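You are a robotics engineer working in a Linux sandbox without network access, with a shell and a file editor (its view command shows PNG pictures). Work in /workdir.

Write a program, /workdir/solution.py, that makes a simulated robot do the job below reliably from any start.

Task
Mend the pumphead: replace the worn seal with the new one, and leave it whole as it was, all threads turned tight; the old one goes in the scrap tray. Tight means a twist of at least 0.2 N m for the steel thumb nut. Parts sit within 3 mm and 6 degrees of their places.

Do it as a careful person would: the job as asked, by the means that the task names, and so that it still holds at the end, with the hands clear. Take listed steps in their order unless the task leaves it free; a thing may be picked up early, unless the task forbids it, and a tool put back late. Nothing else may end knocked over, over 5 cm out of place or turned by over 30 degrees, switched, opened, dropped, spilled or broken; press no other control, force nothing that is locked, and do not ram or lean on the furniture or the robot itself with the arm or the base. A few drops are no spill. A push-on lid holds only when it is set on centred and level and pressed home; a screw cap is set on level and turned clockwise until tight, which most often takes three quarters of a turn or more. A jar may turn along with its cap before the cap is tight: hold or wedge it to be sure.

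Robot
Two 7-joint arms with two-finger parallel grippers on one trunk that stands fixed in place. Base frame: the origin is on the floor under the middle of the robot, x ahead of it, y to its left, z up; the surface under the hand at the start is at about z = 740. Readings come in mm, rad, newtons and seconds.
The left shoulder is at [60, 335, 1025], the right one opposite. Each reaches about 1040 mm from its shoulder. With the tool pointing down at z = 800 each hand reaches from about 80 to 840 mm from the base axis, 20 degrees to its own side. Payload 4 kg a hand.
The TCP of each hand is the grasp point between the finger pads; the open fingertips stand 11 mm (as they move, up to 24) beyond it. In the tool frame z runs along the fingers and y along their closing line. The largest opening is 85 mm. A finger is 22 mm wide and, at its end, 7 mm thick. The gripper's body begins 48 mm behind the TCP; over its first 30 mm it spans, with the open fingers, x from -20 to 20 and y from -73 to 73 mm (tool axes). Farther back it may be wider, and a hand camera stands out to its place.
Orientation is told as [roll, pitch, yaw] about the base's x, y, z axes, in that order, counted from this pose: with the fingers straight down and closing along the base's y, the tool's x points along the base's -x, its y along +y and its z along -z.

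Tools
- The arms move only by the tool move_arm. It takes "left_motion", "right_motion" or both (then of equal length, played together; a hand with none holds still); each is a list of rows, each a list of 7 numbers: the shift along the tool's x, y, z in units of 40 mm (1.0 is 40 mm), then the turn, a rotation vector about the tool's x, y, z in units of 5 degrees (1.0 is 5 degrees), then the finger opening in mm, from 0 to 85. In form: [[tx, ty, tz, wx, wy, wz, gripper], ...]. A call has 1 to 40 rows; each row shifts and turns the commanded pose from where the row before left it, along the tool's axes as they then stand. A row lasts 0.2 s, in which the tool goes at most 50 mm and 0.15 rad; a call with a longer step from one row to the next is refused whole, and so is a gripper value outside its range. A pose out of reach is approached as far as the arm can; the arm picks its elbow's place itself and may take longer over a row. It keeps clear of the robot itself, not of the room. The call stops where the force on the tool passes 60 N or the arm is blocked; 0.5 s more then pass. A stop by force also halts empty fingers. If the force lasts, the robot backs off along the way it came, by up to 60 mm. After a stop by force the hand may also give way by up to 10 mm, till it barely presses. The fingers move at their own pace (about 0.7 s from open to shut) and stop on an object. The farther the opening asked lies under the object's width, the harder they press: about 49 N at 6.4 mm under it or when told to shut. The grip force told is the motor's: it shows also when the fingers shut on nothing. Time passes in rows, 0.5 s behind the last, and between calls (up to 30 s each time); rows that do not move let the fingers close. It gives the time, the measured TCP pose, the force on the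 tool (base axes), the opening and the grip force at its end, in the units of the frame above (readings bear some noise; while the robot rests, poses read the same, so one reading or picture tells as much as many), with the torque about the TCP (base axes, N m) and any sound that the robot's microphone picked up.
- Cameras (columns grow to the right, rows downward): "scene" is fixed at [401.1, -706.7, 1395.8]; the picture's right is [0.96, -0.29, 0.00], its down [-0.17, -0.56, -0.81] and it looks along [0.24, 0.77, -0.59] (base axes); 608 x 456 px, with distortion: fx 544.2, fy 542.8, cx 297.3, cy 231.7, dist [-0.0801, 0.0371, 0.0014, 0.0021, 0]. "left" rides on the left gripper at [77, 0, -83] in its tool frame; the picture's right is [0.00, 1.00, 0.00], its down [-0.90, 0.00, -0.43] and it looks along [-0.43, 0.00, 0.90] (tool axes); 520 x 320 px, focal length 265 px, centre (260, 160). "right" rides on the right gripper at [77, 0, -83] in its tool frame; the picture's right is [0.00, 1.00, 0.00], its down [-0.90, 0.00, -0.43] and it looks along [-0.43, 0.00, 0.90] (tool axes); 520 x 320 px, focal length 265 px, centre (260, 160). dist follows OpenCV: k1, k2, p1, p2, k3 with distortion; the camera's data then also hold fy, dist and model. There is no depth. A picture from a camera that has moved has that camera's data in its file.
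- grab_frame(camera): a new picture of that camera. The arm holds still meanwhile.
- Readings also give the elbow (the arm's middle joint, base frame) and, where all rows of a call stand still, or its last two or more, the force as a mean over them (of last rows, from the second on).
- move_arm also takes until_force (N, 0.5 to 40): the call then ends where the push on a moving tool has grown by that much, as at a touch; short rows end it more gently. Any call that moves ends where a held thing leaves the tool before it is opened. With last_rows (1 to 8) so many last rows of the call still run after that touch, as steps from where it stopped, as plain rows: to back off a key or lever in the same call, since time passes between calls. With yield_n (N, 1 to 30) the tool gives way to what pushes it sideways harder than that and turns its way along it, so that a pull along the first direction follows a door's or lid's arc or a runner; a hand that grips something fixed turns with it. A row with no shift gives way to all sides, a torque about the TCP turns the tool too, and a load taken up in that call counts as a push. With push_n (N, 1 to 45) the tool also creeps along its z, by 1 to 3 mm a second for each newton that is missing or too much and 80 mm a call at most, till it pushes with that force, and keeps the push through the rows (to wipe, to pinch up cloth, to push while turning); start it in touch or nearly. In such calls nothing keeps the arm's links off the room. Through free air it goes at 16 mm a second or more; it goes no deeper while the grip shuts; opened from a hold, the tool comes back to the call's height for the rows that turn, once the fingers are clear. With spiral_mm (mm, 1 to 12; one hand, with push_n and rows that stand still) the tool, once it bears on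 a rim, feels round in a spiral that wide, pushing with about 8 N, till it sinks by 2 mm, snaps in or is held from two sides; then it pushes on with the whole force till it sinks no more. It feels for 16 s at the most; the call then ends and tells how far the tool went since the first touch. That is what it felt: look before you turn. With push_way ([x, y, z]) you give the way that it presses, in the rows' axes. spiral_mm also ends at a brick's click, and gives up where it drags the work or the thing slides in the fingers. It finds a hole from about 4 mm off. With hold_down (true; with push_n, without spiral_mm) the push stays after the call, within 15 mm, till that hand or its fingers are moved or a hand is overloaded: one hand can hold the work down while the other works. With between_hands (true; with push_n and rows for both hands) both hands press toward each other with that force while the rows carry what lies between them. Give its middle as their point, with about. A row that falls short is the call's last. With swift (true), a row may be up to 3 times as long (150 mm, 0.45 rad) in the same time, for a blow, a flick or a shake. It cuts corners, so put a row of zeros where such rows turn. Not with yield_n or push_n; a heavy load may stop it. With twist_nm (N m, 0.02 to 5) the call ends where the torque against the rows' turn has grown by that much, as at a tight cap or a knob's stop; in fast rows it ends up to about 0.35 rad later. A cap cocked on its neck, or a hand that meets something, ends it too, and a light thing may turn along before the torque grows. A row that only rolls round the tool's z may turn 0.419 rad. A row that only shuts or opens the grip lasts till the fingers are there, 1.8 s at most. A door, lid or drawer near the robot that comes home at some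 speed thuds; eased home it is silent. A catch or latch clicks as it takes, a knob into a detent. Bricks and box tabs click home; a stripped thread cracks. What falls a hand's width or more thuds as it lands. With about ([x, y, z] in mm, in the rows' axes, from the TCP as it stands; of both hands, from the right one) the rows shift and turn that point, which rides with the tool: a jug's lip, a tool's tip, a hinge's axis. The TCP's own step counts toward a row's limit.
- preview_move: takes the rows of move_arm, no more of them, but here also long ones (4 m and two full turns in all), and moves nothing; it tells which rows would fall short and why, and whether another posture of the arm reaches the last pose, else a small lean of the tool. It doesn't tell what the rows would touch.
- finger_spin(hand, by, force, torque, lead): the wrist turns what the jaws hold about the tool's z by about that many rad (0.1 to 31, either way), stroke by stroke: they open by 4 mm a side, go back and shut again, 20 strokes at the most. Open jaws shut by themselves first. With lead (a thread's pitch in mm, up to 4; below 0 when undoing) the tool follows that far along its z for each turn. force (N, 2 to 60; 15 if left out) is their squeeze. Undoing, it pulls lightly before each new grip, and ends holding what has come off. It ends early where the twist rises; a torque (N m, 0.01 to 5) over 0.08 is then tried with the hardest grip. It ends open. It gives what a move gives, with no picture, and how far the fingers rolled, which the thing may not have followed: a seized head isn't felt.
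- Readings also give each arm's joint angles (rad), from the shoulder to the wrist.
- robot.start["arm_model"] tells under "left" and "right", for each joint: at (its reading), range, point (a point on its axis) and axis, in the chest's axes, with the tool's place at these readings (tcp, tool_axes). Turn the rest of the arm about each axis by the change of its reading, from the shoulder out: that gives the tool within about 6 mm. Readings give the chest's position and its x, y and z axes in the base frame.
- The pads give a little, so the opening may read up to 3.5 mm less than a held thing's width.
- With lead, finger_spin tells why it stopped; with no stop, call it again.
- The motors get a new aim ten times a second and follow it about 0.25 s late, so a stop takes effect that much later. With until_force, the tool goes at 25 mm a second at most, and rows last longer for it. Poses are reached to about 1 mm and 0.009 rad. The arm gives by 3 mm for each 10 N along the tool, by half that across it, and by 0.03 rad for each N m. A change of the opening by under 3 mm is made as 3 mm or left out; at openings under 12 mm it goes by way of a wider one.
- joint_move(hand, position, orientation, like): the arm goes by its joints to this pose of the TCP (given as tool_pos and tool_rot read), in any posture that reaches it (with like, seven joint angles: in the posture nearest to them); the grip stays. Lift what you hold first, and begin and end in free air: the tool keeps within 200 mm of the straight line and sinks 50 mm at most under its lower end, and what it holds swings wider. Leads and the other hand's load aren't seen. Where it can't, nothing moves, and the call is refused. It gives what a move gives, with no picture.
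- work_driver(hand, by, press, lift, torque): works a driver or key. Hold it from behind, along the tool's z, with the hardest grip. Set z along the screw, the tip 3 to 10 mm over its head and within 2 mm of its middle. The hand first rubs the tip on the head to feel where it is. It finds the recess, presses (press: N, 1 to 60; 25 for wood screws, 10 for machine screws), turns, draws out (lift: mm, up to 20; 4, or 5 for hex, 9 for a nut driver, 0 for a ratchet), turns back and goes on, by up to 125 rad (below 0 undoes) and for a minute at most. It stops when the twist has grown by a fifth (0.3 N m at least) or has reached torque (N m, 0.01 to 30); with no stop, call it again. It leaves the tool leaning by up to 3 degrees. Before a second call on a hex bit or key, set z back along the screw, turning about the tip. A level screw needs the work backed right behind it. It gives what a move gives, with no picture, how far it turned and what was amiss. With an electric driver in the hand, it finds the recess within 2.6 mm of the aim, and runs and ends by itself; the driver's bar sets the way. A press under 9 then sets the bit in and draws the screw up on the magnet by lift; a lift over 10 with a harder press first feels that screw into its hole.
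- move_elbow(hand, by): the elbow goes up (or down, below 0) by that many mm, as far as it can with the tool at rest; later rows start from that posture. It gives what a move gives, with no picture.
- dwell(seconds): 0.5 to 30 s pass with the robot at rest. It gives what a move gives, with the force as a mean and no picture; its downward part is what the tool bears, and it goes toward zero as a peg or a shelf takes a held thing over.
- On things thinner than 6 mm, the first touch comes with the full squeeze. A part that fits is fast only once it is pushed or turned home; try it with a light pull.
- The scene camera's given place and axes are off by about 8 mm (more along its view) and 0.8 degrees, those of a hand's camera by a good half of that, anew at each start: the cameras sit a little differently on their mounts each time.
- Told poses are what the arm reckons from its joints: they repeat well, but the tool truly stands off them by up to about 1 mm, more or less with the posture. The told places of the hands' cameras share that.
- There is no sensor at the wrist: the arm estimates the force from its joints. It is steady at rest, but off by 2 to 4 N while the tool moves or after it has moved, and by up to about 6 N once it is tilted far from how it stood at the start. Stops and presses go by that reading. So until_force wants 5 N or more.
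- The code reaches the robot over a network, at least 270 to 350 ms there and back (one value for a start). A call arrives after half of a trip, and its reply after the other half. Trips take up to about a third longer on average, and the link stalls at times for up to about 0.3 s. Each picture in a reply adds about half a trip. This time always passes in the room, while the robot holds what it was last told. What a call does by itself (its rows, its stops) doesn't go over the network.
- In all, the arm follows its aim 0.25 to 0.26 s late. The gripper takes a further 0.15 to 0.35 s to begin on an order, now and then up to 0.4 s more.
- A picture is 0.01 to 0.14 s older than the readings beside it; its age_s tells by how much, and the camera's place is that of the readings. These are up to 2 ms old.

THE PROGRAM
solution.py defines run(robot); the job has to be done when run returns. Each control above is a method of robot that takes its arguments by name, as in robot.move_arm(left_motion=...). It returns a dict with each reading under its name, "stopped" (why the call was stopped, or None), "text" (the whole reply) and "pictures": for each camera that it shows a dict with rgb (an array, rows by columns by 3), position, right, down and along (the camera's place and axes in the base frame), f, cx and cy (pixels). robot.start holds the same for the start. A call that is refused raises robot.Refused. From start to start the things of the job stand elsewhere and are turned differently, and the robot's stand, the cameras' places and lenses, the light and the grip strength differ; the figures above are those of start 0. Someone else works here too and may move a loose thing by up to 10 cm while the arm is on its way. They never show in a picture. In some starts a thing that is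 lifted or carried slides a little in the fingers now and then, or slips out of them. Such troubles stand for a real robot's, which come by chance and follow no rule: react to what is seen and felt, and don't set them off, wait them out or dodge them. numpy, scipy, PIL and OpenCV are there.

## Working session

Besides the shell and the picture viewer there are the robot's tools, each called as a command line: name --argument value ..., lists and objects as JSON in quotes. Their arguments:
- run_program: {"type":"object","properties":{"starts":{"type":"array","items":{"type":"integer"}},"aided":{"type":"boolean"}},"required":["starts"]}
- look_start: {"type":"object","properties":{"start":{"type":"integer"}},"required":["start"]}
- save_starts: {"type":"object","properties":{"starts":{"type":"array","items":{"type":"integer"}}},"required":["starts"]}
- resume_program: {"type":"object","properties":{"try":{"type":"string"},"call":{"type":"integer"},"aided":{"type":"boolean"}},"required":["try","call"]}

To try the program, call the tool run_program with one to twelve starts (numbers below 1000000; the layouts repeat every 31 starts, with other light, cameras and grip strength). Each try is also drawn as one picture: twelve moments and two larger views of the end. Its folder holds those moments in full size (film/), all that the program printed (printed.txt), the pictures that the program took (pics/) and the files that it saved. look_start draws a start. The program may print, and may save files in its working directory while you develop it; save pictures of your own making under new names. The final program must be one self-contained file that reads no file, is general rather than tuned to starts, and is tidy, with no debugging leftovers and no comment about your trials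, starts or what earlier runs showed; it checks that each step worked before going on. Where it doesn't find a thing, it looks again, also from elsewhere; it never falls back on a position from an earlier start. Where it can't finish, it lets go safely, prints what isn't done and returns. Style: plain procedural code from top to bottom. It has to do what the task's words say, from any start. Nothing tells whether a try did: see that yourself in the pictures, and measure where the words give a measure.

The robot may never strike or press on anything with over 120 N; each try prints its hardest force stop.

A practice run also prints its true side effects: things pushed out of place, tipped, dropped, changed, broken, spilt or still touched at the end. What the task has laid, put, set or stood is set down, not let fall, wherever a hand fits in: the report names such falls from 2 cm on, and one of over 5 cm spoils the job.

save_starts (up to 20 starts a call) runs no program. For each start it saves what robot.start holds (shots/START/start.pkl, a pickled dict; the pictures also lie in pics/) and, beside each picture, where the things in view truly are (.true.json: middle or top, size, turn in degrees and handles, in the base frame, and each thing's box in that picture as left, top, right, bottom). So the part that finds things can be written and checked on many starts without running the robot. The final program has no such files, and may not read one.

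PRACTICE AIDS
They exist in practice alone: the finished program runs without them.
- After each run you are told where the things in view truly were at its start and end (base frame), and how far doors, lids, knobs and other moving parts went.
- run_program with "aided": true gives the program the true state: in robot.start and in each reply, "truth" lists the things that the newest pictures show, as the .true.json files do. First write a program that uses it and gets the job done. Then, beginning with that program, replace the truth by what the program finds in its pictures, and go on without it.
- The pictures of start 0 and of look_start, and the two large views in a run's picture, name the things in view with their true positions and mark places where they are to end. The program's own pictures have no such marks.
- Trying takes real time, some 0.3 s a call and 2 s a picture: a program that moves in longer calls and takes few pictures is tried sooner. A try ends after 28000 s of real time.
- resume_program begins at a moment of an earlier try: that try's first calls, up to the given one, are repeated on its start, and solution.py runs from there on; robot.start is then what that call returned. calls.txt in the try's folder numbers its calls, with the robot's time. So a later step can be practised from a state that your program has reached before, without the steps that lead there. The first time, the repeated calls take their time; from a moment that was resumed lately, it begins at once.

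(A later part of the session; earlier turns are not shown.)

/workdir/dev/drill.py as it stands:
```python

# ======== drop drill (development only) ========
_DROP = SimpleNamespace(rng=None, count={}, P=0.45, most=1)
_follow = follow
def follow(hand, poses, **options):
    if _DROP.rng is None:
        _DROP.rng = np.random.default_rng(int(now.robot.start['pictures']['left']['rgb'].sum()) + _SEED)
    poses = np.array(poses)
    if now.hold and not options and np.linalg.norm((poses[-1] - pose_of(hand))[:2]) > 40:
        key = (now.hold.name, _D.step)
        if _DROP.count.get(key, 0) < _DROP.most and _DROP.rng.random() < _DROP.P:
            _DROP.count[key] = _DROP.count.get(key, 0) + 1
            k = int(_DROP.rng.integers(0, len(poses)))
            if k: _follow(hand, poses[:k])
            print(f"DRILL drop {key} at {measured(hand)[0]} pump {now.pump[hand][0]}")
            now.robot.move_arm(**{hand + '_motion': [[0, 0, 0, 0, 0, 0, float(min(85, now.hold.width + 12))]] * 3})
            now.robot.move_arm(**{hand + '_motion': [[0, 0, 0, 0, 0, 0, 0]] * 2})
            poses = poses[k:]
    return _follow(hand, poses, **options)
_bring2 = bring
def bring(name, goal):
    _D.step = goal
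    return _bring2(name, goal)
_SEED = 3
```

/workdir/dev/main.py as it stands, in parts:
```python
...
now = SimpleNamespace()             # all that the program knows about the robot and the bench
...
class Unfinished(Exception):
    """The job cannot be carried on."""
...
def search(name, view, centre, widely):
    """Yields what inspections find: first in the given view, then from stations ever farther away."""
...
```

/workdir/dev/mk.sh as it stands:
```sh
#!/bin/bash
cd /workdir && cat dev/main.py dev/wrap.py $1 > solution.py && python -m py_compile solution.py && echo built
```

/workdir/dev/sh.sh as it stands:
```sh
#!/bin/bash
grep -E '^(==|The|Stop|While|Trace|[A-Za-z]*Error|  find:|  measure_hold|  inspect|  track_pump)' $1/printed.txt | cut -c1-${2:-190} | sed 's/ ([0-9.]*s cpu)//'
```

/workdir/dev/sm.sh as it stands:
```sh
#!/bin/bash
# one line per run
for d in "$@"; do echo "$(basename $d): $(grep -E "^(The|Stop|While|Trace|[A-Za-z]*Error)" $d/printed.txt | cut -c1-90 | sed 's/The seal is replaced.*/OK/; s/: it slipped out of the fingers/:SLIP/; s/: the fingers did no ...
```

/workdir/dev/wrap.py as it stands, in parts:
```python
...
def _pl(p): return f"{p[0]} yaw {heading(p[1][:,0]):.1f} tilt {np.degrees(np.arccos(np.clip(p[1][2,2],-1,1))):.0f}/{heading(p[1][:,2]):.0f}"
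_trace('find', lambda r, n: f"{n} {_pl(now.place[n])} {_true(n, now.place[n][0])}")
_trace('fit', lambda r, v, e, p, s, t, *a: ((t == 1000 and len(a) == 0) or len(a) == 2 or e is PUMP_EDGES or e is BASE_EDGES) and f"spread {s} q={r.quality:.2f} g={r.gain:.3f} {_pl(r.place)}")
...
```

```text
                                                                                                                                                                                                                                                                                                                                                                                                                                                                                                                                                                                                                                                                                                                                                                                                                                                                                                                                                                                                                                                                                                                                                                                                                                                                                                                                                                                                                                                                                                                                                                                                                                                                                                                                                                                                                                                                                                                                                                                                                                                                                                                                                                                          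                                                                                                                                                                                                                                                                                                                                                                                                        .

start 109: the program ran to its end; ended at 1263 s after 497 calls; force stops 0; side effects: none; picture: runs/035_start109/film.png
truly, at the start (base frame, mm): wash housing middle [638.0, 50.0, 789.0], turned -90.0 degrees; seal middle [595.0, 112.0, 752.0], turned 16.0 degrees; steel head block middle [638.0, 50.0, 811.0], turned -90.0 degrees; clamp bar middle [638.0, 50.0, 830.0], turned -90.0 degrees; steel thumb nut middle [638.0, 75.0, 842.0], turned -90.0 degrees; steel thumb nut middle [638.0, 25.0, 842.0], turned -90.0 degrees; scrap top [643.0, -102.0, 744.0], turned -90.0 degrees; scrap tray middle [643.0, -102.0, 751.0], turned -90.0 degrees; dark parts board middle [604.0, 308.0, 746.0], turned -71.0 degrees
truly, at the end (base frame, mm): wash housing middle [639.0, 50.0, 789.0], turned -90.0 degrees; steel head block middle [639.0, 50.0, 811.0], turned -90.0 degrees; clamp bar middle [638.0, 51.0, 830.0], turned -90.0 degrees; steel thumb nut middle [638.0, 75.0, 842.0], turned 169.0 degrees; steel thumb nut middle [638.0, 25.0, 842.0], turned -142.0 degrees; worn seal middle [642.0, -102.0, 748.0], turned -104.0 degrees; scrap top [643.0, -102.0, 744.0], turned -90.0 degrees; dark parts board middle [604.0, 308.0, 746.0], turned -71.0 degrees; manifold lid middle [638.0, -760.0, 768.0], turned 180.0 degrees
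                                                                                                                                                                                                                                                                                                                                                                                                                                                                                                                                                                                                                                                                                                                                                                                                                                                                                                                                                                                                                                                                                                                                                                                                                                                                                                                                                                                                                                                                                                                                                                                                                                                                                                                                                                                                                                                                                                                                                                                                                                                                                                                                                                                                                                                                                                                                                                                                                                                                                                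                                                                                                  .

start 110: the program ran to its end; ended at 1192 s after 460 calls; force stops 0; side effects: none; picture: runs/035_start110/film.png
truly, at the start (base frame, mm): wash housing middle [688.0, 0.0, 789.0], turned -90.0 degrees; seal middle [539.0, 195.0, 752.0], turned -33.0 degrees; steel head block middle [688.0, 0.0, 811.0], turned -90.0 degrees; clamp bar middle [688.0, 0.0, 830.0], turned -90.0 degrees; steel thumb nut middle [688.0, 25.0, 842.0], turned -90.0 degrees; steel thumb nut middle [688.0, -25.0, 842.0], turned -90.0 degrees; scrap top [576.0, -157.0, 744.0], turned -85.0 degrees; dark parts board middle [550.0, 206.0, 746.0], turned -51.0 degrees; scrap tray middle [576.0, -157.0, 751.0], turned -85.0 degrees
truly, at the end (base frame, mm): wash housing middle [688.0, 0.0, 789.0], turned -90.0 degrees; steel head block middle [689.0, 1.0, 811.0], turned -90.0 degrees; clamp bar middle [688.0, 1.0, 830.0], turned -90.0 degrees; steel thumb nut middle [688.0, 25.0, 842.0], turned -153.0 degrees; steel thumb nut middle [688.0, -25.0, 842.0], turned -176.0 degrees; worn seal middle [577.0, -160.0, 748.0], turned -96.0 degrees; scrap top [577.0, -157.0, 744.0], turned -85.0 degrees; red fitting middle [502.0, 637.0, 747.0], turned 90.0 degrees; dark parts board middle [550.0, 206.0, 746.0], turned -51.0 degrees; scrap tray middle [577.0, -157.0, 751.0], turned -85.0 degrees
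                                                                                                                                                                                                                                                                                                                                                                                                                                                                                                                                                                                                                                                                                                                                                                                                                                                                                                                                                                                                                                                                                                                                                                                                                                                                                                                                                                                                                                                                                                                                                                                                                                                                                                                                                                                                                                                                                                                                                                                                                                                                                                                                                                                                                                                                                                                                                                                                                                                                                                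                                                                                                  .

start 111: the program ran to its end; ended at 1209 s after 496 calls; force stops 0; side effects: none; picture: runs/035_start111/film.png
truly, at the start (base frame, mm): wash housing middle [638.0, 50.0, 789.0], turned -90.0 degrees; seal middle [477.0, 94.0, 744.0], turned 30.0 degrees; steel head block middle [638.0, 50.0, 811.0], turned -90.0 degrees; clamp bar middle [638.0, 50.0, 830.0], turned -90.0 degrees; steel thumb nut middle [638.0, 75.0, 842.0], turned -90.0 degrees; steel thumb nut middle [638.0, 25.0, 842.0], turned -90.0 degrees; scrap top [595.0, -168.0, 744.0], turned -96.0 degrees; dark parts board middle [673.0, 288.0, 746.0], turned -81.0 degrees; scrap tray middle [595.0, -168.0, 751.0], turned -96.0 degrees
truly, at the end (base frame, mm): wash housing middle [638.0, 50.0, 789.0], turned -90.0 degrees; steel head block middle [638.0, 51.0, 811.0], turned -90.0 degrees; clamp bar middle [638.0, 50.0, 830.0], turned -90.0 degrees; steel thumb nut middle [638.0, 75.0, 842.0], turned -23.0 degrees; steel thumb nut middle [638.0, 25.0, 842.0], turned 93.0 degrees; worn seal middle [597.0, -170.0, 748.0], turned -96.0 degrees; scrap top [596.0, -169.0, 744.0], turned -96.0 degrees; dark parts board middle [673.0, 288.0, 746.0], turned -81.0 degrees; scrap tray middle [596.0, -169.0, 751.0], turned -96.0 degrees; manifold lid middle [638.0, -760.0, 768.0], turned -180.0 degrees
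                                                                                                                                                                                                                                                                                                                                                                                                                                                                                                                                                                                                                                                                                                                                                                                                                                                                                                                                                                                                                                                                                                                                                                                                                                                                                                                                                                                                                                                                                                                                                                                                                                                                                                                                                                                                                                                                                                                                                                                                                                                                                                                                                                                                                                                                                                                                                                                                                                                                                                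                                                                                                  .
```

```bash
cd /workdir; dev/sm.sh runs/035_*; cat dev/lows.py | head -30; cat dev/tw.py | head -30
```

```text
035_start100: OK  | none 0 oor 0 pics 50
035_start101: OK  | none 0 oor 0 pics 50
035_start102: OK  | none 0 oor 0 pics 50
035_start103: outlet nut:SLIP. Traceback (most recent call last): TypeError: <lambda>() got an unexpected keyword argument 'widely' Traceback (most recent call last): TypeError: <lambda>() got an unexpected keyword argument 'widely' Traceback (most recent call last): TypeError: <lambda>() got an unexpected keyword argument 'widely' inlet nut:SLIP. Traceback (most recent call last): TypeError: <lambda>() got an unexpected keyword argument 'widely' Traceback (most recent call last): TypeError: <lambda>() got an unexpected keyword argument 'widely' OK  | none 0 oor 0 pics 62
035_start104: clamp bar:SLIP. Traceback (most recent call last): TypeError: <lambda>() got an unexpected keyword argument 'widely' Traceback (most recent call last): TypeError: <lambda>() got an unexpected keyword argument 'widely' Traceback (most recent call last): TypeError: <lambda>() got an unexpected keyword argument 'widely' Traceback (most recent call last): TypeError: <lambda>() got an unexpected keyword argument 'widely' clamp bar:NOGRIP. Traceback (most recent call last): TypeError: <lambda>() got an unexpected keyword argument 'widely' Traceback (most recent call last): TypeError: <lambda>() got an unexpected keyword argument 'widely' Traceback (most recent call last): TypeError: <lambda>() got an unexpected keyword argument 'widely' Traceback (most recent call last): TypeError: <lambda>() got an unexpected keyword argument 'widely' OK  | none 0 oor 0 pics 64
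035_start105: clamp bar:NOGRIP. Traceback (most recent call last): TypeError: <lambda>() got an unexpected keyword argument 'widely' Traceback (most recent call last): TypeError: <lambda>() got an unexpected keyword argument 'widely' Traceback (most recent call last): TypeError: <lambda>() got an unexpected keyword argument 'widely' Traceback (most recent call last): TypeError: <lambda>() got an unexpected keyword argument 'widely' OK  | none 0 oor 0 pics 57
035_start106: OK  | none 0 oor 0 pics 52
035_start107: OK  | none 0 oor 0 pics 53
035_start108: OK  | none 0 oor 0 pics 50
035_start109: head block:NOGRIP. Traceback (most recent call last): TypeError: <lambda>() got an unexpected keyword argument 'widely' Traceback (most recent call last): TypeError: <lambda>() got an unexpected keyword argument 'widely' Traceback (most recent call last): TypeError: <lambda>() got an unexpected keyword argument 'widely' Traceback (most recent call last): TypeError: <lambda>() got an unexpected keyword argument 'widely' Traceback (most recent call last): TypeError: <lambda>() got an unexpected keyword argument 'widely' OK  | none 0 oor 0 pics 63
035_start110: OK  | none 0 oor 0 pics 50
035_start111: OK  | none 0 oor 0 pics 56
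import sys,re,collections
S=collections.defaultdict(list)
for run in sys.argv[1:]:
    step=None;mode=None;seq=[]
    for l in open(run+'/printed.txt'):
        m=re.match(r'  plan_release: (.*?) (left|right) (seat|aside|tray)',l)
        if m: step=(m.group(1).replace('inlet ','').replace('outlet ',''),m.group(3))
        if l.startswith('  measure_hold'): mode='put'; seq=[]
        if mode=='put':
            if l.startswith('  lower:'): seq.append(l.split()[1])
            elif 'spiral_mm' in l: seq.append('S'+('' if 'STOP' in l else '!'))
            elif seq and ('picture' in l or l.startswith('The') or 'twist_nm' in l):
                S[step].append('>'.join(seq)); mode=None
for k,v in sorted(S.items()): print(k,' '.join(v))
import sys,re
for run in sys.argv[1:]:
    prev=None;out=[];tot=0
    for l in open(run+'/printed.txt'):
        if l.startswith('==') and out: print(run[-9:],' '.join(out)); out=[];tot=0
        m=re.search(r'j7=(\S+) .*Tz=(\S+) o=(\S+) g=(\S+)',l)
        if not m: continue
        j=float(m[1])
        if prev is not None and pg>20 and float(m[4])>20 and ('twist_nm' in l or last):
            d=abs(j-prev)*57.3; tot+=d
            if 'twist_nm' in l: out.append(f"{d:.0f}{'S' if 'STOP' in l else ''}")
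            else: out[-1]+=f"({tot/360:.1f},T{m[2]})"
        last='twist_nm' in l and 'STOP' in l
        prev=j; pg=float(m[4])
    if out: print(run[-9:],' '.join(out))
```

View /workdir/runs/035_start104/film.png

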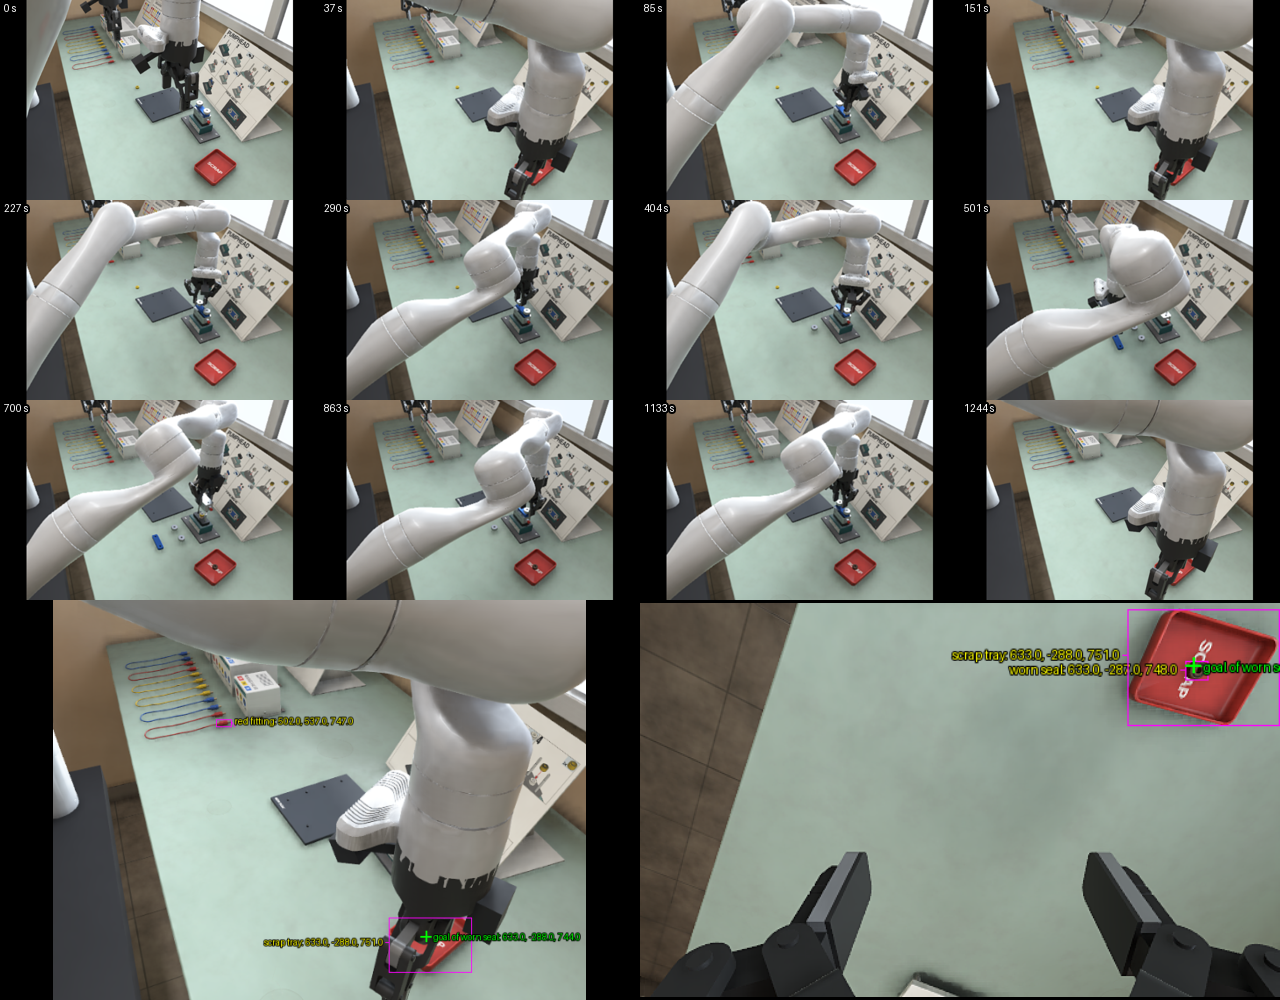

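```bash
cd /workdir; sed -i "s/_trace('find', lambda r, n: /_trace('find', lambda r, n, **k: /" dev/wrap.py; python dev/lows.py runs/035_*; python dev/tw.py runs/035_* | cut -c1-200
```

```text
('clamp bar', 'aside') 0.2 0.1 -0.1 0.1 1.0 0.4 -0.3 -0.1 0.0 0.0 -0.5
('clamp bar', 'seat') 0.2>0.2 -0.6>-0.6 0.5>0.3 -0.6>-0.7 0.6>0.5 1.0>1.0 0.2>0.4 0.4>0.5 0.9>0.9 -0.4>-0.4 0.3>0.3 19.4>S>-0.2
('head block', 'aside') 0.3 0.9 0.2 0.5 -0.5 0.3 -0.1 -0.4 0.7 0.2 0.2 -0.5 0.6
('head block', 'seat') 0.4>0.3 0.6>0.6 49.2>S!>-0.6 0.8>0.8 0.5>0.4 0.2>0.1 1.2>1.2 -0.2>-0.2 -0.2>-0.2 0.4>0.4 0.9>0.9 1.2>1.2
('new seal', 'aside') 0.5 -0.1
('new seal', 'seat') 11.0>S>0.4 10.7>S>-0.5 9.4>S>-1.8 11.0>S>-0.3 11.9>S>1.3 1.3>1.2 -1.4>-1.5 1.2>1.1 12.0>S>1.2 0.7>0.4 12.6>S>1.2 11.8>S>1.2
('nut', 'aside') 0.3 1.2 0.3 1.2 -1.0 -1.2 0.8 1.0 0.8 1.1 0.7 0.6 1.8 0.5 0.1 1.1 1.4 1.7 1.4 -0.1 0.9 0.7 0.6 -1.0 0.9
('nut', 'seat') 0.5 -0.2 -0.1 0.0 0.2 5.2>S 0.0 -0.4 -0.7 -0.5 -0.3 0.3 -0.2 -0.3 5.3>S! 0.1 0.3 -0.6 -0.6 -0.6 -1.9 5.2>S -0.1 8.0>S!
('worn seal', 'tray') -0.2 -0.6 1.3 0.7 0.1 -0.4 -0.0 -0.2 -0.3 0.4 -0.8 -0.1
_start100 262 262 262 264S(2.9,T0.18) 262 268 264 5S(5.2,T0.4) 2S(5.3,T0.3) 2S(5.4,T0.3)
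_start100 255 254 254 257 257 260 254 13S(5.1,T0.0) 6S(5.2,T0.39) 6S(5.3,T0.36)
_start101 253 253 250 250 253 251 239S(4.9,T0.04) 18S(5.0,T0.13) 3S(5.1,T0.17) 2S(5.2,T0.35) 2S(5.3,T0.35)
_start101 260 254 256 256 255 101S(3.9,T-0.04) 260 137S(5.1,T0.39) 15S(5.2,T0.24) 2S(5.3,T-0.03) 5S(5.4,T0.03)
_start102 262 262 262 268 266 266 262S(5.1,T0.21) 10S(5.2,T-0.18) 0S(5.3,T0.18) 2S(5.4,T0.12)
_start102 256 254 254 257 256 256 216S(4.9,T0.02) 28S(5.1,T0.12) 1S(5.2,T-0.06) 1S(5.3,T-0.17) 2S(5.3,T-0.17)
_start103 269 270 268 265 166S(3.5,T-0.08) 268 267 55S(5.2,T0.23) 19S(5.4,T0.29) 0S(5.5,T0.26) 1S(5.6,T0.3)
_start103 274 29S(0.9,T-0.1) 276 274 277 277 248S(4.8,T-0.13) 207S(5.4,T-0.02) 2S(5.5,T0.15) 1S(5.6,T-0.04) 0S(5.7,T-0.04)
_start104 268 268 268 267 260S(3.7,T0.3) 266 268 21S(5.3,T0.33) 12S(5.5,T0.29) 15S(5.6,T0.25) 14S(5.7,T0.61)
_start104 277 275 160S(2.1,T0.12) 273 242S(3.6,T0.13) 274 276 91S(5.4,T0.45) 1S(5.5,T0.41) 1S(5.6,T0.57) 1S(5.7,T0.41)
_start105 255 253 258 255 257 257 257 9S(5.1,T0.29) 2S(5.2,T-0.05) 1S(5.3,T0.0)
_start105 264 265 265 7S(2.3,T-0.07) 266 265 265 230S(5.2,T0.26) 4S(5.3,T0.12) 10S(5.4,T0.24) 13S(5.6,T0.11)
_start106 250 250 253 255 248 15S(3.6,T0.15) 252 232S(5.0,T0.41) 1S(5.1,T0.2) 1S(5.2,T0.11) 18S(5.3,T0.5)
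_start106 257 258 255 18S(2.3,T0.26) 254 256 256 209S(5.1,T0.49) 2S(5.1,T0.46) 1S(5.2,T0.38) 1S(5.3,T0.21)
_start107 258 262 256 258 257 256 49S(4.5,T-0.16) 176S(5.1,T-0.22) 3S(5.2,T0.13) 11S(5.3,T0.07) 13S(5.4,T0.24)
_start107 48S(0.2,T0.08) 265 268 265 264 261 263 54S(4.8,T-0.1) 108S(5.2,T0.51) 2S(5.3,T-0.15) 2S(5.4,T-0.02) 2S(5.5,T-0.15)
_start108 256 257 258 259 258 257 256 25S(5.1,T-0.06) 12S(5.3,T0.48) 2S(5.3,T-0.04) 13S(5.5,T0.15)
_start108 262 265 93S(1.8,T-0.03) 265 268 264 32S(4.2,T-0.09) 38S(4.4,T-0.06) 264 7S(5.2,T0.21) 2S(5.3,T-0.22) 3S(5.4,T0.1)
_start109 265 262 262 262 143S(3.4,T-0.12) 264 261 81S(5.2,T-0.06) 2S(5.2,T0.13) 2S(5.3,T0.19) 2S(5.4,T0.23)
_start109 256 260 259 258 259 256 257 6S(5.1,T-0.05) 1S(5.2,T-0.03) 1S(5.3,T0.11)
_start110 133S(0.5,T0.16) 288 287 288 230S(3.6,T0.1) 286 288 120S(5.6,T0.59) 2S(5.7,T0.27) 4S(5.8,T0.49) 3S(5.9,T0.29)
_start110 289 285 289 288 286 285 74S(5.1,T-0.05) 187S(5.7,T0.27) 18S(5.8,T0.29) 3S(5.9,T0.18) 5S(6.0,T0.18)
_start111 263 262 88S(1.8,T-0.04) 40S(2.0,T-0.09) 266 265 265 30S(4.3,T-0.23) 256S(5.1,T0.22) 4S(5.2,T0.0) 5S(5.3,T0.11) 5S(5.4,T0.08)
_start111 256 260 256 53S(2.4,T-0.22) 56S(2.6,T-0.17) 197S(3.2,T-0.21) 40S(3.4,T-0.17) 257 259 11S(4.9,T-0.08) 5S(5.0,T0.04) 5S(5.1,T0.04)
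```

```bash
cd /workdir; for s in 103 104 105 109 111; do echo "#### $s"; dev/sh.sh runs/035_start$s 175 | grep -v -e Trace -e TypeErr -e track_pump | grep -B3 -A3 -e '^The [a-z]* [a-z]*:' -e inspect | tail -n +8 | cut -c1-175 | head -32; done
```

```text
#### 103
  find: clamp bar [687.8 -98.9 830.5] yaw 90.0 tilt 0/0 TRUE [ 688. -100.  831.] yaw 90.0 tilt 0 err [-0.2  1.1 -0.5]
== outlet nut -> seat at call 275, 718s
  find: outlet nut [ 591.3 -129.2  747.5] yaw 0.2 tilt 0/0 TRUE [ 591. -130.  747.] yaw -85.0 tilt 0 err [0.3 0.8 0.5]
The outlet nut: it slipped out of the fingers.
  inspect: outlet nut q=0.47 g=0.234 [611.4 -84.6 747.5] yaw -1.1 tilt 179/133 from [610.8 -83.2 745.4]
  find: outlet nut [611.4 -84.6 747.5] yaw -1.1 tilt 179/133 TRUE [612. -85. 747.] yaw 40.0 tilt 180 err [-0.6  0.4  0.5]
  measure_hold: outlet nut off [ 5.2  0.  20.6] lean -144.0 TRUE [ 590. -130.  793.] yaw -2.0 tilt 105 err [-0.   0.7 -0.1]
  inspect: outlet nut q=0.82 g=0.344 [ 591.5 -173.9  747.6] yaw -1.3 tilt 0/0 from [ 591.4 -175.5  745.3]
  find: outlet nut [ 591.5 -173.9  747.6] yaw -1.3 tilt 0/0 TRUE [ 592. -174.  747.] yaw 30.0 tilt 0 err [-0.5  0.1  0.6]
  measure_hold: outlet nut off [-0.7 -0.  19.8] lean 0.0 TRUE [ 689. -124.  864.] yaw 31.0 tilt 1 err [-0.  -0.3  0.7]
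  find: outlet nut [ 687.6 -124.2  842.5] yaw 90.2 tilt 0/0 TRUE [ 688. -125.  842.] yaw -3.0 tilt 0 err [-0.4  0.8  0.5]
== inlet nut -> seat at call 396, 1034s
  find: inlet nut [590.4 -69.4 747.5] yaw 0.2 tilt 0/0 TRUE [590. -69. 747.] yaw -92.0 tilt 0 err [ 0.4 -0.4  0.5]
The inlet nut: it slipped out of the fingers.
  inspect: inlet nut q=0.85 g=0.352 [610.8 -49.9 747.5] yaw 122.3 tilt 0/0 from [611.7 -50.6 744.2]
  find: inlet nut [610.8 -49.9 747.5] yaw 122.3 tilt 0/0 TRUE [611. -50. 747.] yaw -107.0 tilt 0 err [-0.2  0.1  0.5]
  measure_hold: inlet nut off [-0.1  0.  19.8] lean 0.0 TRUE [689. -75. 864.] yaw -169.0 tilt 1 err [-0.5  0.5  1.1]
  find: inlet nut [687.8 -74.5 842.5] yaw 90.2 tilt 0/0 TRUE [688. -75. 842.] yaw 151.0 tilt 0 err [-0.2  0.5  0.5]
#### 104
== clamp bar -> aside at call 165, 466s
  find: clamp bar [688.5 -99.8 830.2] yaw 90.0 tilt 0/0 TRUE [ 688. -100.  830.] yaw -90.0 tilt 0 err [0.5 0.2 0.2]
  measure_hold: clamp bar off [ 0.   0.  24.4] lean -0.8 TRUE [ 510. -100.  780.] yaw -90.0 tilt 0 err [-0.  -0.1 -0.5]
The clamp bar: it slipped out of the fingers.
  inspect: clamp bar q=0.53 g=0.249 [ 502.9 -107.7  745. ] yaw 86.8 tilt 0/0 from [ 502.9 -108.5  742.9]
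  find: clamp bar [ 502.9 -107.7  745. ] yaw 86.8 tilt 0/0 TRUE [ 503. -108.  744.] yaw -93.0 tilt 0 err [-0.1  0.3  1. ]
== head block -> aside at call 194, 524s
  find: head block [688.1 -99.9 810.7] yaw 90.4 tilt 0/0 TRUE [ 688. -100.  811.] yaw -90.0 tilt 0 err [ 0.1  0.1 -0.3]
--
  find: head block [687.7 -99.8 810.7] yaw 90.1 tilt 0/0 TRUE [ 688. -100.  811.] yaw -90.0 tilt 0 err [-0.3  0.2 -0.3]
== clamp bar -> seat at call 277, 716s
  find: clamp bar [ 503.  -107.6  745. ] yaw 86.8 tilt 0/0 TRUE [ 503. -108.  744.] yaw -93.0 tilt 0 err [-0.   0.4  1. ]
The clamp bar: the fingers did not close on it.
  inspect: clamp bar q=0.58 g=0.287 [ 454.6 -140.7  744.7] yaw -103.6 tilt 0/0 from [ 454.6 -140.5  744.1]
  find: clamp bar [ 454.6 -140.7  744.7] yaw -103.6 tilt 0/0 TRUE [ 455. -141.  744.] yaw -104.0 tilt 0 err [-0.4  0.3  0.7]
  measure_hold: clamp bar off [ 1.   0.  21.7] lean 0.0 TRUE [ 689. -100.  861.] yaw -89.0 tilt 0 err [-0.6  0.6 -0.2]
  find: clamp bar [ 688.5 -100.4  830.2] yaw 90.5 tilt 0/0 TRUE [ 688. -100.  831.] yaw -89.0 tilt 0 err [ 0.5 -0.4 -0.8]
--
  measure_hold: outlet nut off [-0.2 -0.  19.8] lean 0.0 TRUE [ 688. -125.  865.] yaw -47.0 tilt 1 err [ 0.3  0.  -0.6]
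  find: outlet nut [ 687.9 -124.3  842.2] yaw 90.1 tilt 0/0 TRUE [ 688. -125.  842.] yaw -83.0 tilt 0 err [-0.1  0.7  0.2]
== inlet nut -> seat at call 402, 1003s
  inspect: inlet nut q=0.56 g=0.208 [590.  -69.6 748. ] yaw 147.9 tilt 0/0 from [587.5 -66.7 755.3]
  find: inlet nut [590.  -69.6 748. ] yaw 147.9 tilt 0/0 TRUE [590. -70. 747.] yaw -74.0 tilt 0 err [0.  0.4 1. ]
  measure_hold: inlet nut off [-0.9  0.  19.8] lean 0.0 TRUE [688. -76. 863.] yaw -50.0 tilt 1 err [-1.3  0.8  0.3]
  find: inlet nut [688.3 -74.6 842.2] yaw 90.1 tilt 0/0 TRUE [688. -75. 842.] yaw -91.0 tilt 0 err [0.3 0.4 0.2]
#### 105
  measure_hold: new seal off [ 0.9 -0.  21.9] lean 0.0 TRUE [638. -50. 860.] yaw -74.0 tilt 0 err [-0.4 -0.2  1. ]
  find: new seal [638.7 -49.5 807.9] yaw 89.7 tilt 0/0 TRUE [638. -50. 808.] yaw -73.0 tilt 0 err [ 0.7  0.5 -0.1]
== head block -> seat at call 239, 617s
  inspect: head block q=0.36 g=0.209 [480.3  61.  754.6] yaw 90.0 tilt 0/0 from [480.   60.7 755.6]
  find: head block [480.3  61.  754.6] yaw 90.0 tilt 0/0 TRUE [480.  60. 755.] yaw -90.0 tilt 0 err [ 0.3  1.  -0.4]
  measure_hold: head block off [ 0.7 -0.  17.1] lean 0.0 TRUE [638. -51. 872.] yaw -90.0 tilt 0 err [-0.3  0.8 -1. ]
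  find: head block [639.1 -49.7 810.4] yaw 90.2 tilt 0/0 TRUE [639. -50. 811.] yaw -90.0 tilt 0 err [ 0.1  0.3 -0.6]
== clamp bar -> seat at call 259, 691s
  find: clamp bar [ 700.4 -191.2  743.9] yaw 90.3 tilt 0/0 TRUE [ 700. -191.  744.] yaw -90.0 tilt 0 err [ 0.4 -0.2 -0.1]
The clamp bar: the fingers did not close on it.
  inspect: clamp bar q=0.60 g=0.291 [ 779.3 -206.3  744.5] yaw 79.1 tilt 0/0 from [ 779.4 -206.3  744. ]
  find: clamp bar [ 779.3 -206.3  744.5] yaw 79.1 tilt 0/0 TRUE [ 779. -207.  744.] yaw -101.0 tilt 0 err [0.3 0.7 0.5]
  measure_hold: clamp bar off [ 5.3  0.  21.7] lean 0.0 TRUE [638. -51. 861.] yaw -90.0 tilt 0 err [ 0.3  0.9 -0.2]
  find: clamp bar [638.3 -50.7 829.9] yaw 90.0 tilt 0/0 TRUE [638. -51. 831.] yaw -90.0 tilt 0 err [ 0.3  0.3 -1.1]
#### 109
  measure_hold: new seal off [ 1.3 -0.  21.9] lean 0.0 TRUE [638.  51. 861.] yaw 2.0 tilt 2 err [-0.4 -0.8  0.5]
  find: new seal [638.7  49.4 808.7] yaw 89.6 tilt 0/0 TRUE [638.  50. 808.] yaw 1.0 tilt 0 err [ 0.7 -0.6  0.7]
== head block -> seat at call 255, 666s
  inspect: head block q=0.33 g=0.173 [441.2  29.5 756. ] yaw 89.6 tilt 0/0 from [441.1  30.4 753.8]
  find: head block [441.2  29.5 756. ] yaw 89.6 tilt 0/0 TRUE [440.  30. 755.] yaw -90.0 tilt 0 err [ 1.2 -0.5  1. ]
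The head block: the fingers did not close on it.
  inspect: head block q=0.33 g=0.146 [423.3 116.5 755.2] yaw 89.8 tilt 0/0 from [423.1 116.6 755.6]
  find: head block [423.3 116.5 755.2] yaw 89.8 tilt 0/0 TRUE [423. 117. 755.] yaw -90.0 tilt 0 err [ 0.3 -0.5  0.2]
  measure_hold: head block off [-0.7 -0.  17.1] lean 0.0 TRUE [638.  49. 871.] yaw -90.0 tilt 0 err [-0.4 -0.7  0.9]
  find: head block [639.5  49.9 811.2] yaw 89.6 tilt 0/0 TRUE [639.  50. 811.] yaw -90.0 tilt 0 err [ 0.5 -0.1  0.2]
#### 111
```

```bash
cd /workdir; cat > dev/tw2.py <<'E'
import sys,re
for run in sys.argv[1:]:
    rows=[]
    for l in open(run+'/printed.txt'):
        m=re.search(r'j7=(\S+) .*Tz=(\S+) o=(\S+) g=(\S+)',l)
        if l.startswith('=='): rows.append(None)
        if m: rows.append((float(m[2]),float(m[4]),'twist_nm' in l and 'STOP' in l))
    out=[]
    for i,r in enumerate(rows[:-2]):
        if r is None and out: print(run[-8:],g,' '.join(out[-4:])); out=[]
        if r and r[2] and rows[i+1] and rows[i+2]:
            g=rows[i+1][1]; out.append(f"[{r[0]:+.2f} {rows[i+1][0]:+.2f} {rows[i+2][0]:+.2f} => {rows[i+1][0]-rows[i+2][0]:+.2f}]")
    if out: print(run[-8:],g,' '.join(out[-4:]))
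E
python dev/tw2.py runs/035_*
```

```text
start100 46.1 [+0.19 +0.18 +0.19 => -0.01] [-0.08 +0.40 +0.15 => +0.25] [+0.06 +0.30 -0.02 => +0.32] [+0.11 +0.30 +0.12 => +0.18]
start100 45.5 [-0.16 +0.00 -0.09 => +0.09] [-0.11 +0.39 +0.05 => +0.34] [-0.11 +0.36 +0.14 => +0.22]
start101 36.7 [-0.32 +0.13 +0.02 => +0.11] [-0.24 +0.17 +0.04 => +0.13] [-0.14 +0.35 -0.18 => +0.53] [-0.33 +0.35 +0.11 => +0.24]
start101 36.4 [-0.06 +0.39 -0.12 => +0.51] [-0.17 +0.24 +0.00 => +0.24] [-0.07 -0.03 -0.09 => +0.06] [-0.36 +0.03 +0.08 => -0.05]
start102 51.8 [-0.22 +0.21 -0.06 => +0.27] [-0.45 -0.18 -0.13 => -0.05] [-0.17 +0.18 -0.15 => +0.33] [-0.12 +0.12 -0.15 => +0.27]
start102 51.8 [-0.37 +0.12 -0.08 => +0.20] [-0.40 -0.06 -0.12 => +0.06] [-0.45 -0.17 -0.15 => -0.02] [-0.40 -0.17 -0.01 => -0.16]
start103 40.6 [-0.10 +0.23 -0.07 => +0.30] [-0.12 +0.29 -0.08 => +0.37] [-0.17 +0.26 -0.04 => +0.30] [-0.12 +0.30 -0.14 => +0.44]
start103 40.1 [-0.20 -0.02 -0.11 => +0.09] [-0.21 +0.15 -0.11 => +0.26] [-0.24 -0.04 -0.07 => +0.03] [-0.07 -0.04 +0.01 => -0.05]
start104 44.8 [-0.23 +0.33 +0.26 => +0.07] [-0.13 +0.29 -0.03 => +0.32] [+0.10 +0.25 +0.25 => +0.00] [+0.06 +0.61 +0.01 => +0.60]
start104 45.2 [-0.02 +0.45 +0.08 => +0.37] [+0.11 +0.41 +0.24 => +0.17] [+0.22 +0.57 +0.33 => +0.24] [-0.06 +0.41 +0.31 => +0.10]
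start105 50.0 [-0.27 +0.29 -0.04 => +0.33] [-0.25 -0.05 -0.03 => -0.02] [-0.43 +0.00 -0.06 => +0.06]
start105 50.8 [-0.25 +0.26 -0.08 => +0.34] [-0.34 +0.12 -0.02 => +0.14] [-0.34 +0.24 -0.13 => +0.37] [-0.23 +0.11 -0.01 => +0.12]
start106 51.1 [-0.04 +0.41 +0.11 => +0.30] [-0.15 +0.20 +0.27 => -0.07] [+0.02 +0.11 +0.38 => -0.27] [+0.07 +0.50 +0.19 => +0.31]
start106 50.8 [+0.15 +0.49 +0.12 => +0.37] [+0.02 +0.46 +0.23 => +0.23] [+0.27 +0.38 +0.15 => +0.23] [+0.19 +0.21 +0.17 => +0.04]
start107 42.5 [-0.35 -0.22 -0.21 => -0.01] [-0.45 +0.13 -0.16 => +0.29] [-0.31 +0.07 -0.20 => +0.27] [-0.28 +0.24 -0.11 => +0.35]
start107 43.1 [-0.46 +0.51 -0.05 => +0.56] [-0.37 -0.15 +0.01 => -0.16] [-0.39 -0.02 -0.11 => +0.09] [-0.29 -0.15 -0.10 => -0.05]
start108 45.0 [-0.16 -0.06 +0.02 => -0.08] [-0.31 +0.48 -0.04 => +0.52] [-0.36 -0.04 +0.07 => -0.11] [-0.28 +0.15 -0.15 => +0.30]
start108 45.0 [+0.19 -0.06 -0.03 => -0.03] [-0.40 +0.21 -0.08 => +0.29] [-0.27 -0.22 +0.02 => -0.24] [-0.43 +0.10 -0.23 => +0.33]
start109 50.3 [-0.34 -0.06 -0.12 => +0.06] [-0.14 +0.13 -0.24 => +0.37] [-0.30 +0.19 -0.10 => +0.29] [-0.30 +0.23 -0.28 => +0.51]
start109 50.8 [-0.18 -0.05 -0.12 => +0.07] [-0.26 -0.03 -0.15 => +0.12] [-0.21 +0.11 -0.10 => +0.21]
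start110 37.4 [+0.10 +0.59 +0.13 => +0.46] [-0.04 +0.27 +0.16 => +0.11] [-0.01 +0.49 +0.22 => +0.27] [-0.04 +0.29 +0.14 => +0.15]
start110 37.3 [-0.13 +0.27 -0.04 => +0.31] [-0.08 +0.29 +0.01 => +0.28] [-0.28 +0.18 +0.01 => +0.17] [-0.29 +0.18 +0.01 => +0.17]
start111 44.5 [-0.40 +0.22 -0.16 => +0.38] [-0.26 +0.00 -0.39 => +0.39] [-0.43 +0.11 -0.10 => +0.21] [-0.40 +0.08 -0.11 => +0.19]
start111 44.6 [-0.16 -0.17 -0.18 => +0.01] [-0.34 -0.08 -0.21 => +0.13] [-0.43 +0.04 -0.19 => +0.23] [-0.56 +0.04 -0.17 => +0.21]
```

```bash
cd /workdir; cat dev/mkres.py; grep -n picture runs/035_start102/printed.txt | tail -3; tail -8 runs/035_start102/calls.txt | cut -c1-150
```

```text
# usage: mkres.py run call 'python statements'  -> builds solution.py that resumes with the saved state
import sys,pickle,base64,zlib,subprocess,glob
import numpy as np
sys.path.insert(0,'/workdir/dev')
run,call,body=sys.argv[1],int(sys.argv[2]),sys.argv[3]
f=[f for f in sorted(glob.glob(f'/workdir/runs/{run}/state*.pkl')) if int(f[-7:-4])<=call][-1]
st=pickle.load(open(f,'rb'))
if int(f[-7:-4])!=call:
    st.update(pickle.load(open(f'/workdir/runs/{run}/v{call:03d}.pkl','rb'))['state'])
st['failed']=[p[:5] for p in st['failed']]
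blob=base64.b64encode(zlib.compress(pickle.dumps(st))).decode()
open('/tmp/res.py','w').write((open(sys.argv[4]).read() if len(sys.argv)>4 else '')+f'''
import base64 as _b, zlib as _z
_STEPS=[("inlet nut", "aside"), ("outlet nut", "aside"), ("clamp bar", "aside"), ("head block", "aside"), ("worn seal", "tray"), ("new seal", "seat"), ("head block", "seat"), ("clamp bar", "seat"), ("outlet nut", "seat"), ("inlet nut", "seat")]
def _resume(robot):
    begin(_Robot.first) if hasattr(_Robot, 'first') else None
    vars(now).update(_pk.loads(_z.decompress(_b.b64decode("{blob}"))))
    now.robot, now.reading, now.random = robot, robot.start, np.random.default_rng(1)
    _D.n = {call}; _D.last = set()
'''+''.join('    '+l+'\n' for l in body.split('\n')))
subprocess.run(['/workdir/dev/mk.sh','/tmp/res.py'])
769:   [457] picture left
778:   [460] picture right
782:   [462] picture right
456 1131.8 s move_arm
457 1132.2 s grab_frame
458 1139.4 s move_arm
459 1143.6 s move_arm
460 1144.0 s grab_frame
461 1146.3 s move_arm
462 1146.7 s grab_frame
463 1151.2 s move_arm
```

```bash
cd /workdir; python dev/mkres.py 035_start102 462 'def _yaw(hand, c):
    look(hand)
    return [(o["yaw"], o["centre"][2]) for o in _D.truth["steel thumb nut"] if abs(o["centre"][1] - c[1]) < 8]
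def _tz(hand, n=1):
    t = []
    for _ in range(n):
        play(hand, np.zeros((4, 6))); t.append(now.reading[hand + "_torque"][2])
    return np.mean(t)
for name in ("inlet nut", "outlet nut"):
    hand = hand_for(now.place[name][0]); c = seat_of(name, hand)[0]; mid = np.mean(yaw_range(hand, c))
    pose = pose_at(c + UP * 20.5, mid)
    travel(hand, pose, 41); lower(hand, pose)
    for way in (-1, 1):
        grasp(hand, 26)
        print("TEST", name, "way", way, "yaw before", _yaw(hand, c), "base %.2f" % _tz(hand, 3))
        y0 = pose_of(hand)[3]
        for k in range(1, 4):
            ts = []
            for j in range(8):
                roll(hand, pose_of(hand)[3] + way * 1.5); ts.append(now.reading[hand + "_torque"][2])
            print("TEST   after", way * 12 * k, " ".join("%.2f" % t for t in ts), "yaw", _yaw(hand, c))
        set_fingers(hand, 41)
        print("TEST   open %.2f" % _tz(hand, 3))
withdraw()'
```

```text
built
```

resume_program --try "runs/035_start102" --call 462 --aided true

```text
start 102: the program ran to its end; ended at 1333 s after 152 calls; force stops 0; side effects: none; picture: runs/036_start102/film.png
truly, at the start (base frame, mm): wash housing middle [638.0, 50.0, 789.0], turned -90.0 degrees; seal middle [587.0, 36.0, 749.0], turned 87.0 degrees; steel head block middle [638.0, 50.0, 811.0], turned -90.0 degrees; clamp bar middle [638.0, 50.0, 830.0], turned -90.0 degrees; steel thumb nut middle [638.0, 75.0, 842.0], turned -90.0 degrees; steel thumb nut middle [638.0, 25.0, 842.0], turned -90.0 degrees; scrap top [611.0, -88.0, 744.0], turned -88.0 degrees; dark parts board middle [506.0, 282.0, 746.0], turned -128.0 degrees; scrap tray middle [611.0, -88.0, 751.0], turned -88.0 degrees; pump leaflet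 middle [858.0, 69.0, 873.0], turned -90.0 degrees
truly, at the end (base frame, mm): wash housing middle [638.0, 50.0, 789.0], turned -90.0 degrees; steel head block middle [638.0, 50.0, 811.0], turned -90.0 degrees; clamp bar middle [639.0, 50.0, 830.0], turned -90.0 degrees; steel thumb nut middle [638.0, 75.0, 842.0], turned 124.0 degrees; steel thumb nut middle [638.0, 25.0, 842.0], turned 178.0 degrees; worn seal middle [610.0, -89.0, 748.0], turned -96.0 degrees; scrap top [611.0, -88.0, 744.0], turned -88.0 degrees; dark parts board middle [506.0, 282.0, 746.0], turned -128.0 degrees; manifold lid middle [638.0, -760.0, 768.0], turned -180.0 degrees
                                                                                                                                                                                                                                                                                                                                                                                                                                                                                                                                                                                                                                                                                                                                                                                                                                                                                                                                                                                                                                                                                                                                                                                                                                                                                                                                                                                                                                                                                                                                                                                                                                                                                                                                                                                                     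                                                                                                                                                                                                                                                                                                                                                                                                                                                                                                                                                                                                                                                                                                                                                                                             .
```

```bash
cd /workdir; grep -E "^TEST|Trace|Error" runs/036_start102/printed.txt; grep -c . runs/036_start102/printed.txt; sed -n 8,30p runs/036_start102/printed.txt | cut -c1-170
```

```text
TEST inlet nut way -1 yaw before [(118.0, 842.0)] base -0.30
TEST   after -12 0.02 -0.03 -0.05 -0.14 -0.12 -0.08 0.05 0.11 yaw [(118.0, 842.0)]
TEST   after -24 0.23 0.30 0.32 0.39 0.28 0.35 0.28 0.36 yaw [(115.0, 842.0)]
TEST   after -36 0.21 0.27 0.30 0.16 0.05 0.04 0.07 -0.03 yaw [(115.0, 842.0)]
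TEST   open -0.11
TEST inlet nut way 1 yaw before [(115.0, 842.0)] base -0.19
TEST   after 12 -0.46 -0.59 -0.40 -0.39 -0.43 -0.40 -0.43 -0.38 yaw [(117.0, 842.0)]
TEST   after 24 -0.43 -0.24 -0.19 -0.15 -0.10 -0.09 -0.11 -0.26 yaw [(118.0, 842.0)]
TEST   after 36 -0.38 -0.47 -0.50 -0.60 -0.57 -0.63 -0.45 -0.53 yaw [(124.0, 842.0)]
TEST   open -0.19
TEST outlet nut way -1 yaw before [(163.0, 842.0)] base -0.05
TEST   after -12 0.23 0.18 0.32 0.30 0.12 0.08 0.18 0.13 yaw [(162.0, 842.0)]
TEST   after -24 -0.18 -0.05 -0.04 -0.10 -0.14 -0.03 0.10 0.18 yaw [(162.0, 842.0)]
TEST   after -36 0.33 0.37 0.47 0.34 0.33 0.29 0.30 0.06 yaw [(159.0, 842.0)]
TEST   open -0.13
TEST outlet nut way 1 yaw before [(159.0, 842.0)] base -0.11
TEST   after 12 -0.27 -0.19 -0.22 -0.23 -0.20 -0.29 -0.38 -0.34 yaw [(160.0, 842.0)]
TEST   after 24 -0.36 -0.56 -0.51 -0.48 -0.61 -0.46 -0.59 -0.61 yaw [(166.0, 842.0)]
TEST   after 36 -0.54 -0.50 -0.38 -0.46 -0.40 -0.44 -0.40 -0.48 yaw [(177.0, 842.0)]
TEST   open -0.11
175
   [469] 1162s l n=4 p=[640.   74.5 863.7] r=[  0.1  -0.1 143.4] j7=0.40 F=[-4.8 -0.5 -2. ] Tz=-0.35 o=25.9 g=51.6   
   [470] 1163s l n=4 p=[640.   74.5 863.7] r=[  0.1  -0.1 143.4] j7=0.40 F=[-5.3  0.2 -0.7] Tz=-0.19 o=25.9 g=51.8   
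TEST inlet nut way -1 yaw before [(118.0, 842.0)] base -0.30
   [471] 1164s l n=1 p=[640.1  74.4 863.7] r=[  0.2  -0.1 142.7] j7=0.41 F=[-4.9 -0.9 -1.9] Tz=0.02 o=25.9 g=52.1   
   [472] 1165s l n=1 p=[640.2  74.4 863.6] r=[  0.3  -0.1 141.2] j7=0.43 F=[-4.1 -1.3 -1.9] Tz=-0.03 o=25.6 g=51.9   
   [473] 1166s l n=1 p=[640.2  74.3 863.6] r=[  0.3  -0.1 139.2] j7=0.47 F=[-3.3 -1.8 -1.4] Tz=-0.05 o=25.6 g=52.4   
   [474] 1167s l n=1 p=[640.1  74.3 863.6] r=[  0.3   0.4 137.8] j7=0.49 F=[-3.4 -1.9 -1.9] Tz=-0.14 o=25.6 g=51.6   
   [475] 1168s l n=1 p=[639.9  74.3 863.5] r=[  0.    0.3 136.3] j7=0.51 F=[-3.  -2.3 -1.8] Tz=-0.12 o=25.3 g=51.6   
   [476] 1170s l n=1 p=[639.8  74.4 863.5] r=[  0.1   0.3 134.9] j7=0.53 F=[-3.1 -2.4 -2.2] Tz=-0.08 o=25.3 g=51.9   
   [477] 1170s l n=1 p=[639.7  74.5 863.5] r=[  0.2   0.4 133.7] j7=0.56 F=[-3.5 -2.2 -1.8] Tz=0.05 o=25.3 g=52.2   
   [478] 1172s l n=1 p=[639.6  74.6 863.5] r=[  0.2   0.4 132.3] j7=0.58 F=[-3.8 -2.  -0.8] Tz=0.11 o=25.3 g=51.7   
   [479] picture left
TEST   after -12 0.02 -0.03 -0.05 -0.14 -0.12 -0.08 0.05 0.11 yaw [(118.0, 842.0)]
   [480] 1173s l n=1 p=[639.6  74.6 863.4] r=[  0.2   0.2 130.7] j7=0.60 F=[-5.1 -1.2 -1.5] Tz=0.23 o=25.3 g=51.4   
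   [481] 1174s l n=1 p=[639.6  74.5 863.4] r=[  0.2   0.  129.5] j7=0.62 F=[-5.8  0.  -0.8] Tz=0.3 o=25.3 g=52.1   
   [482] 1176s l n=1 p=[639.6  74.5 863.4] r=[  0.3   0.  128.1] j7=0.64 F=[-3.2 -1.  -1.4] Tz=0.32 o=25.6 g=51.8   
   [483] 1176s l n=1 p=[639.5  74.5 863.4] r=[  0.2   0.3 126.7] j7=0.66 F=[-3.6 -0.6 -1.4] Tz=0.39 o=25.6 g=51.7   
   [484] 1178s l n=1 p=[639.5  74.5 863.3] r=[  0.2   0.1 124.9] j7=0.69 F=[-5.4 -0.7 -0.1] Tz=0.28 o=25.6 g=51.9   
   [485] 1179s l n=1 p=[639.6  74.2 863.3] r=[  0.2  -0.1 123.5] j7=0.71 F=[-3.7 -1.2 -1. ] Tz=0.35 o=25.6 g=51.6   
   [486] 1180s l n=1 p=[639.5  74.3 863.3] r=[  0.2   0.  122. ] j7=0.73 F=[-4.3 -2.5 -1. ] Tz=0.28 o=25.6 g=51.0   
   [487] 1181s l n=1 p=[639.7  74.2 863.3] r=[  0.5   0.  120.4] j7=0.76 F=[-4.9 -2.5 -0.5] Tz=0.36 o=25.9 g=51.7   
   [488] picture left
TEST   after -24 0.23 0.30 0.32 0.39 0.28 0.35 0.28 0.36 yaw [(115.0, 842.0)]
```

```bash
cd /workdir; sed -i 's/^_SEED = 3/_SEED = 4/' dev/drill.py; cat >> dev/drill.py <<'E'
_look3 = look
def look(hand):
    if now.reading['clock'] > 4200: raise Unfinished('DRILL time limit')
    return _look3(hand)
E
dev/mk.sh dev/drill.py
```

```text
built
```

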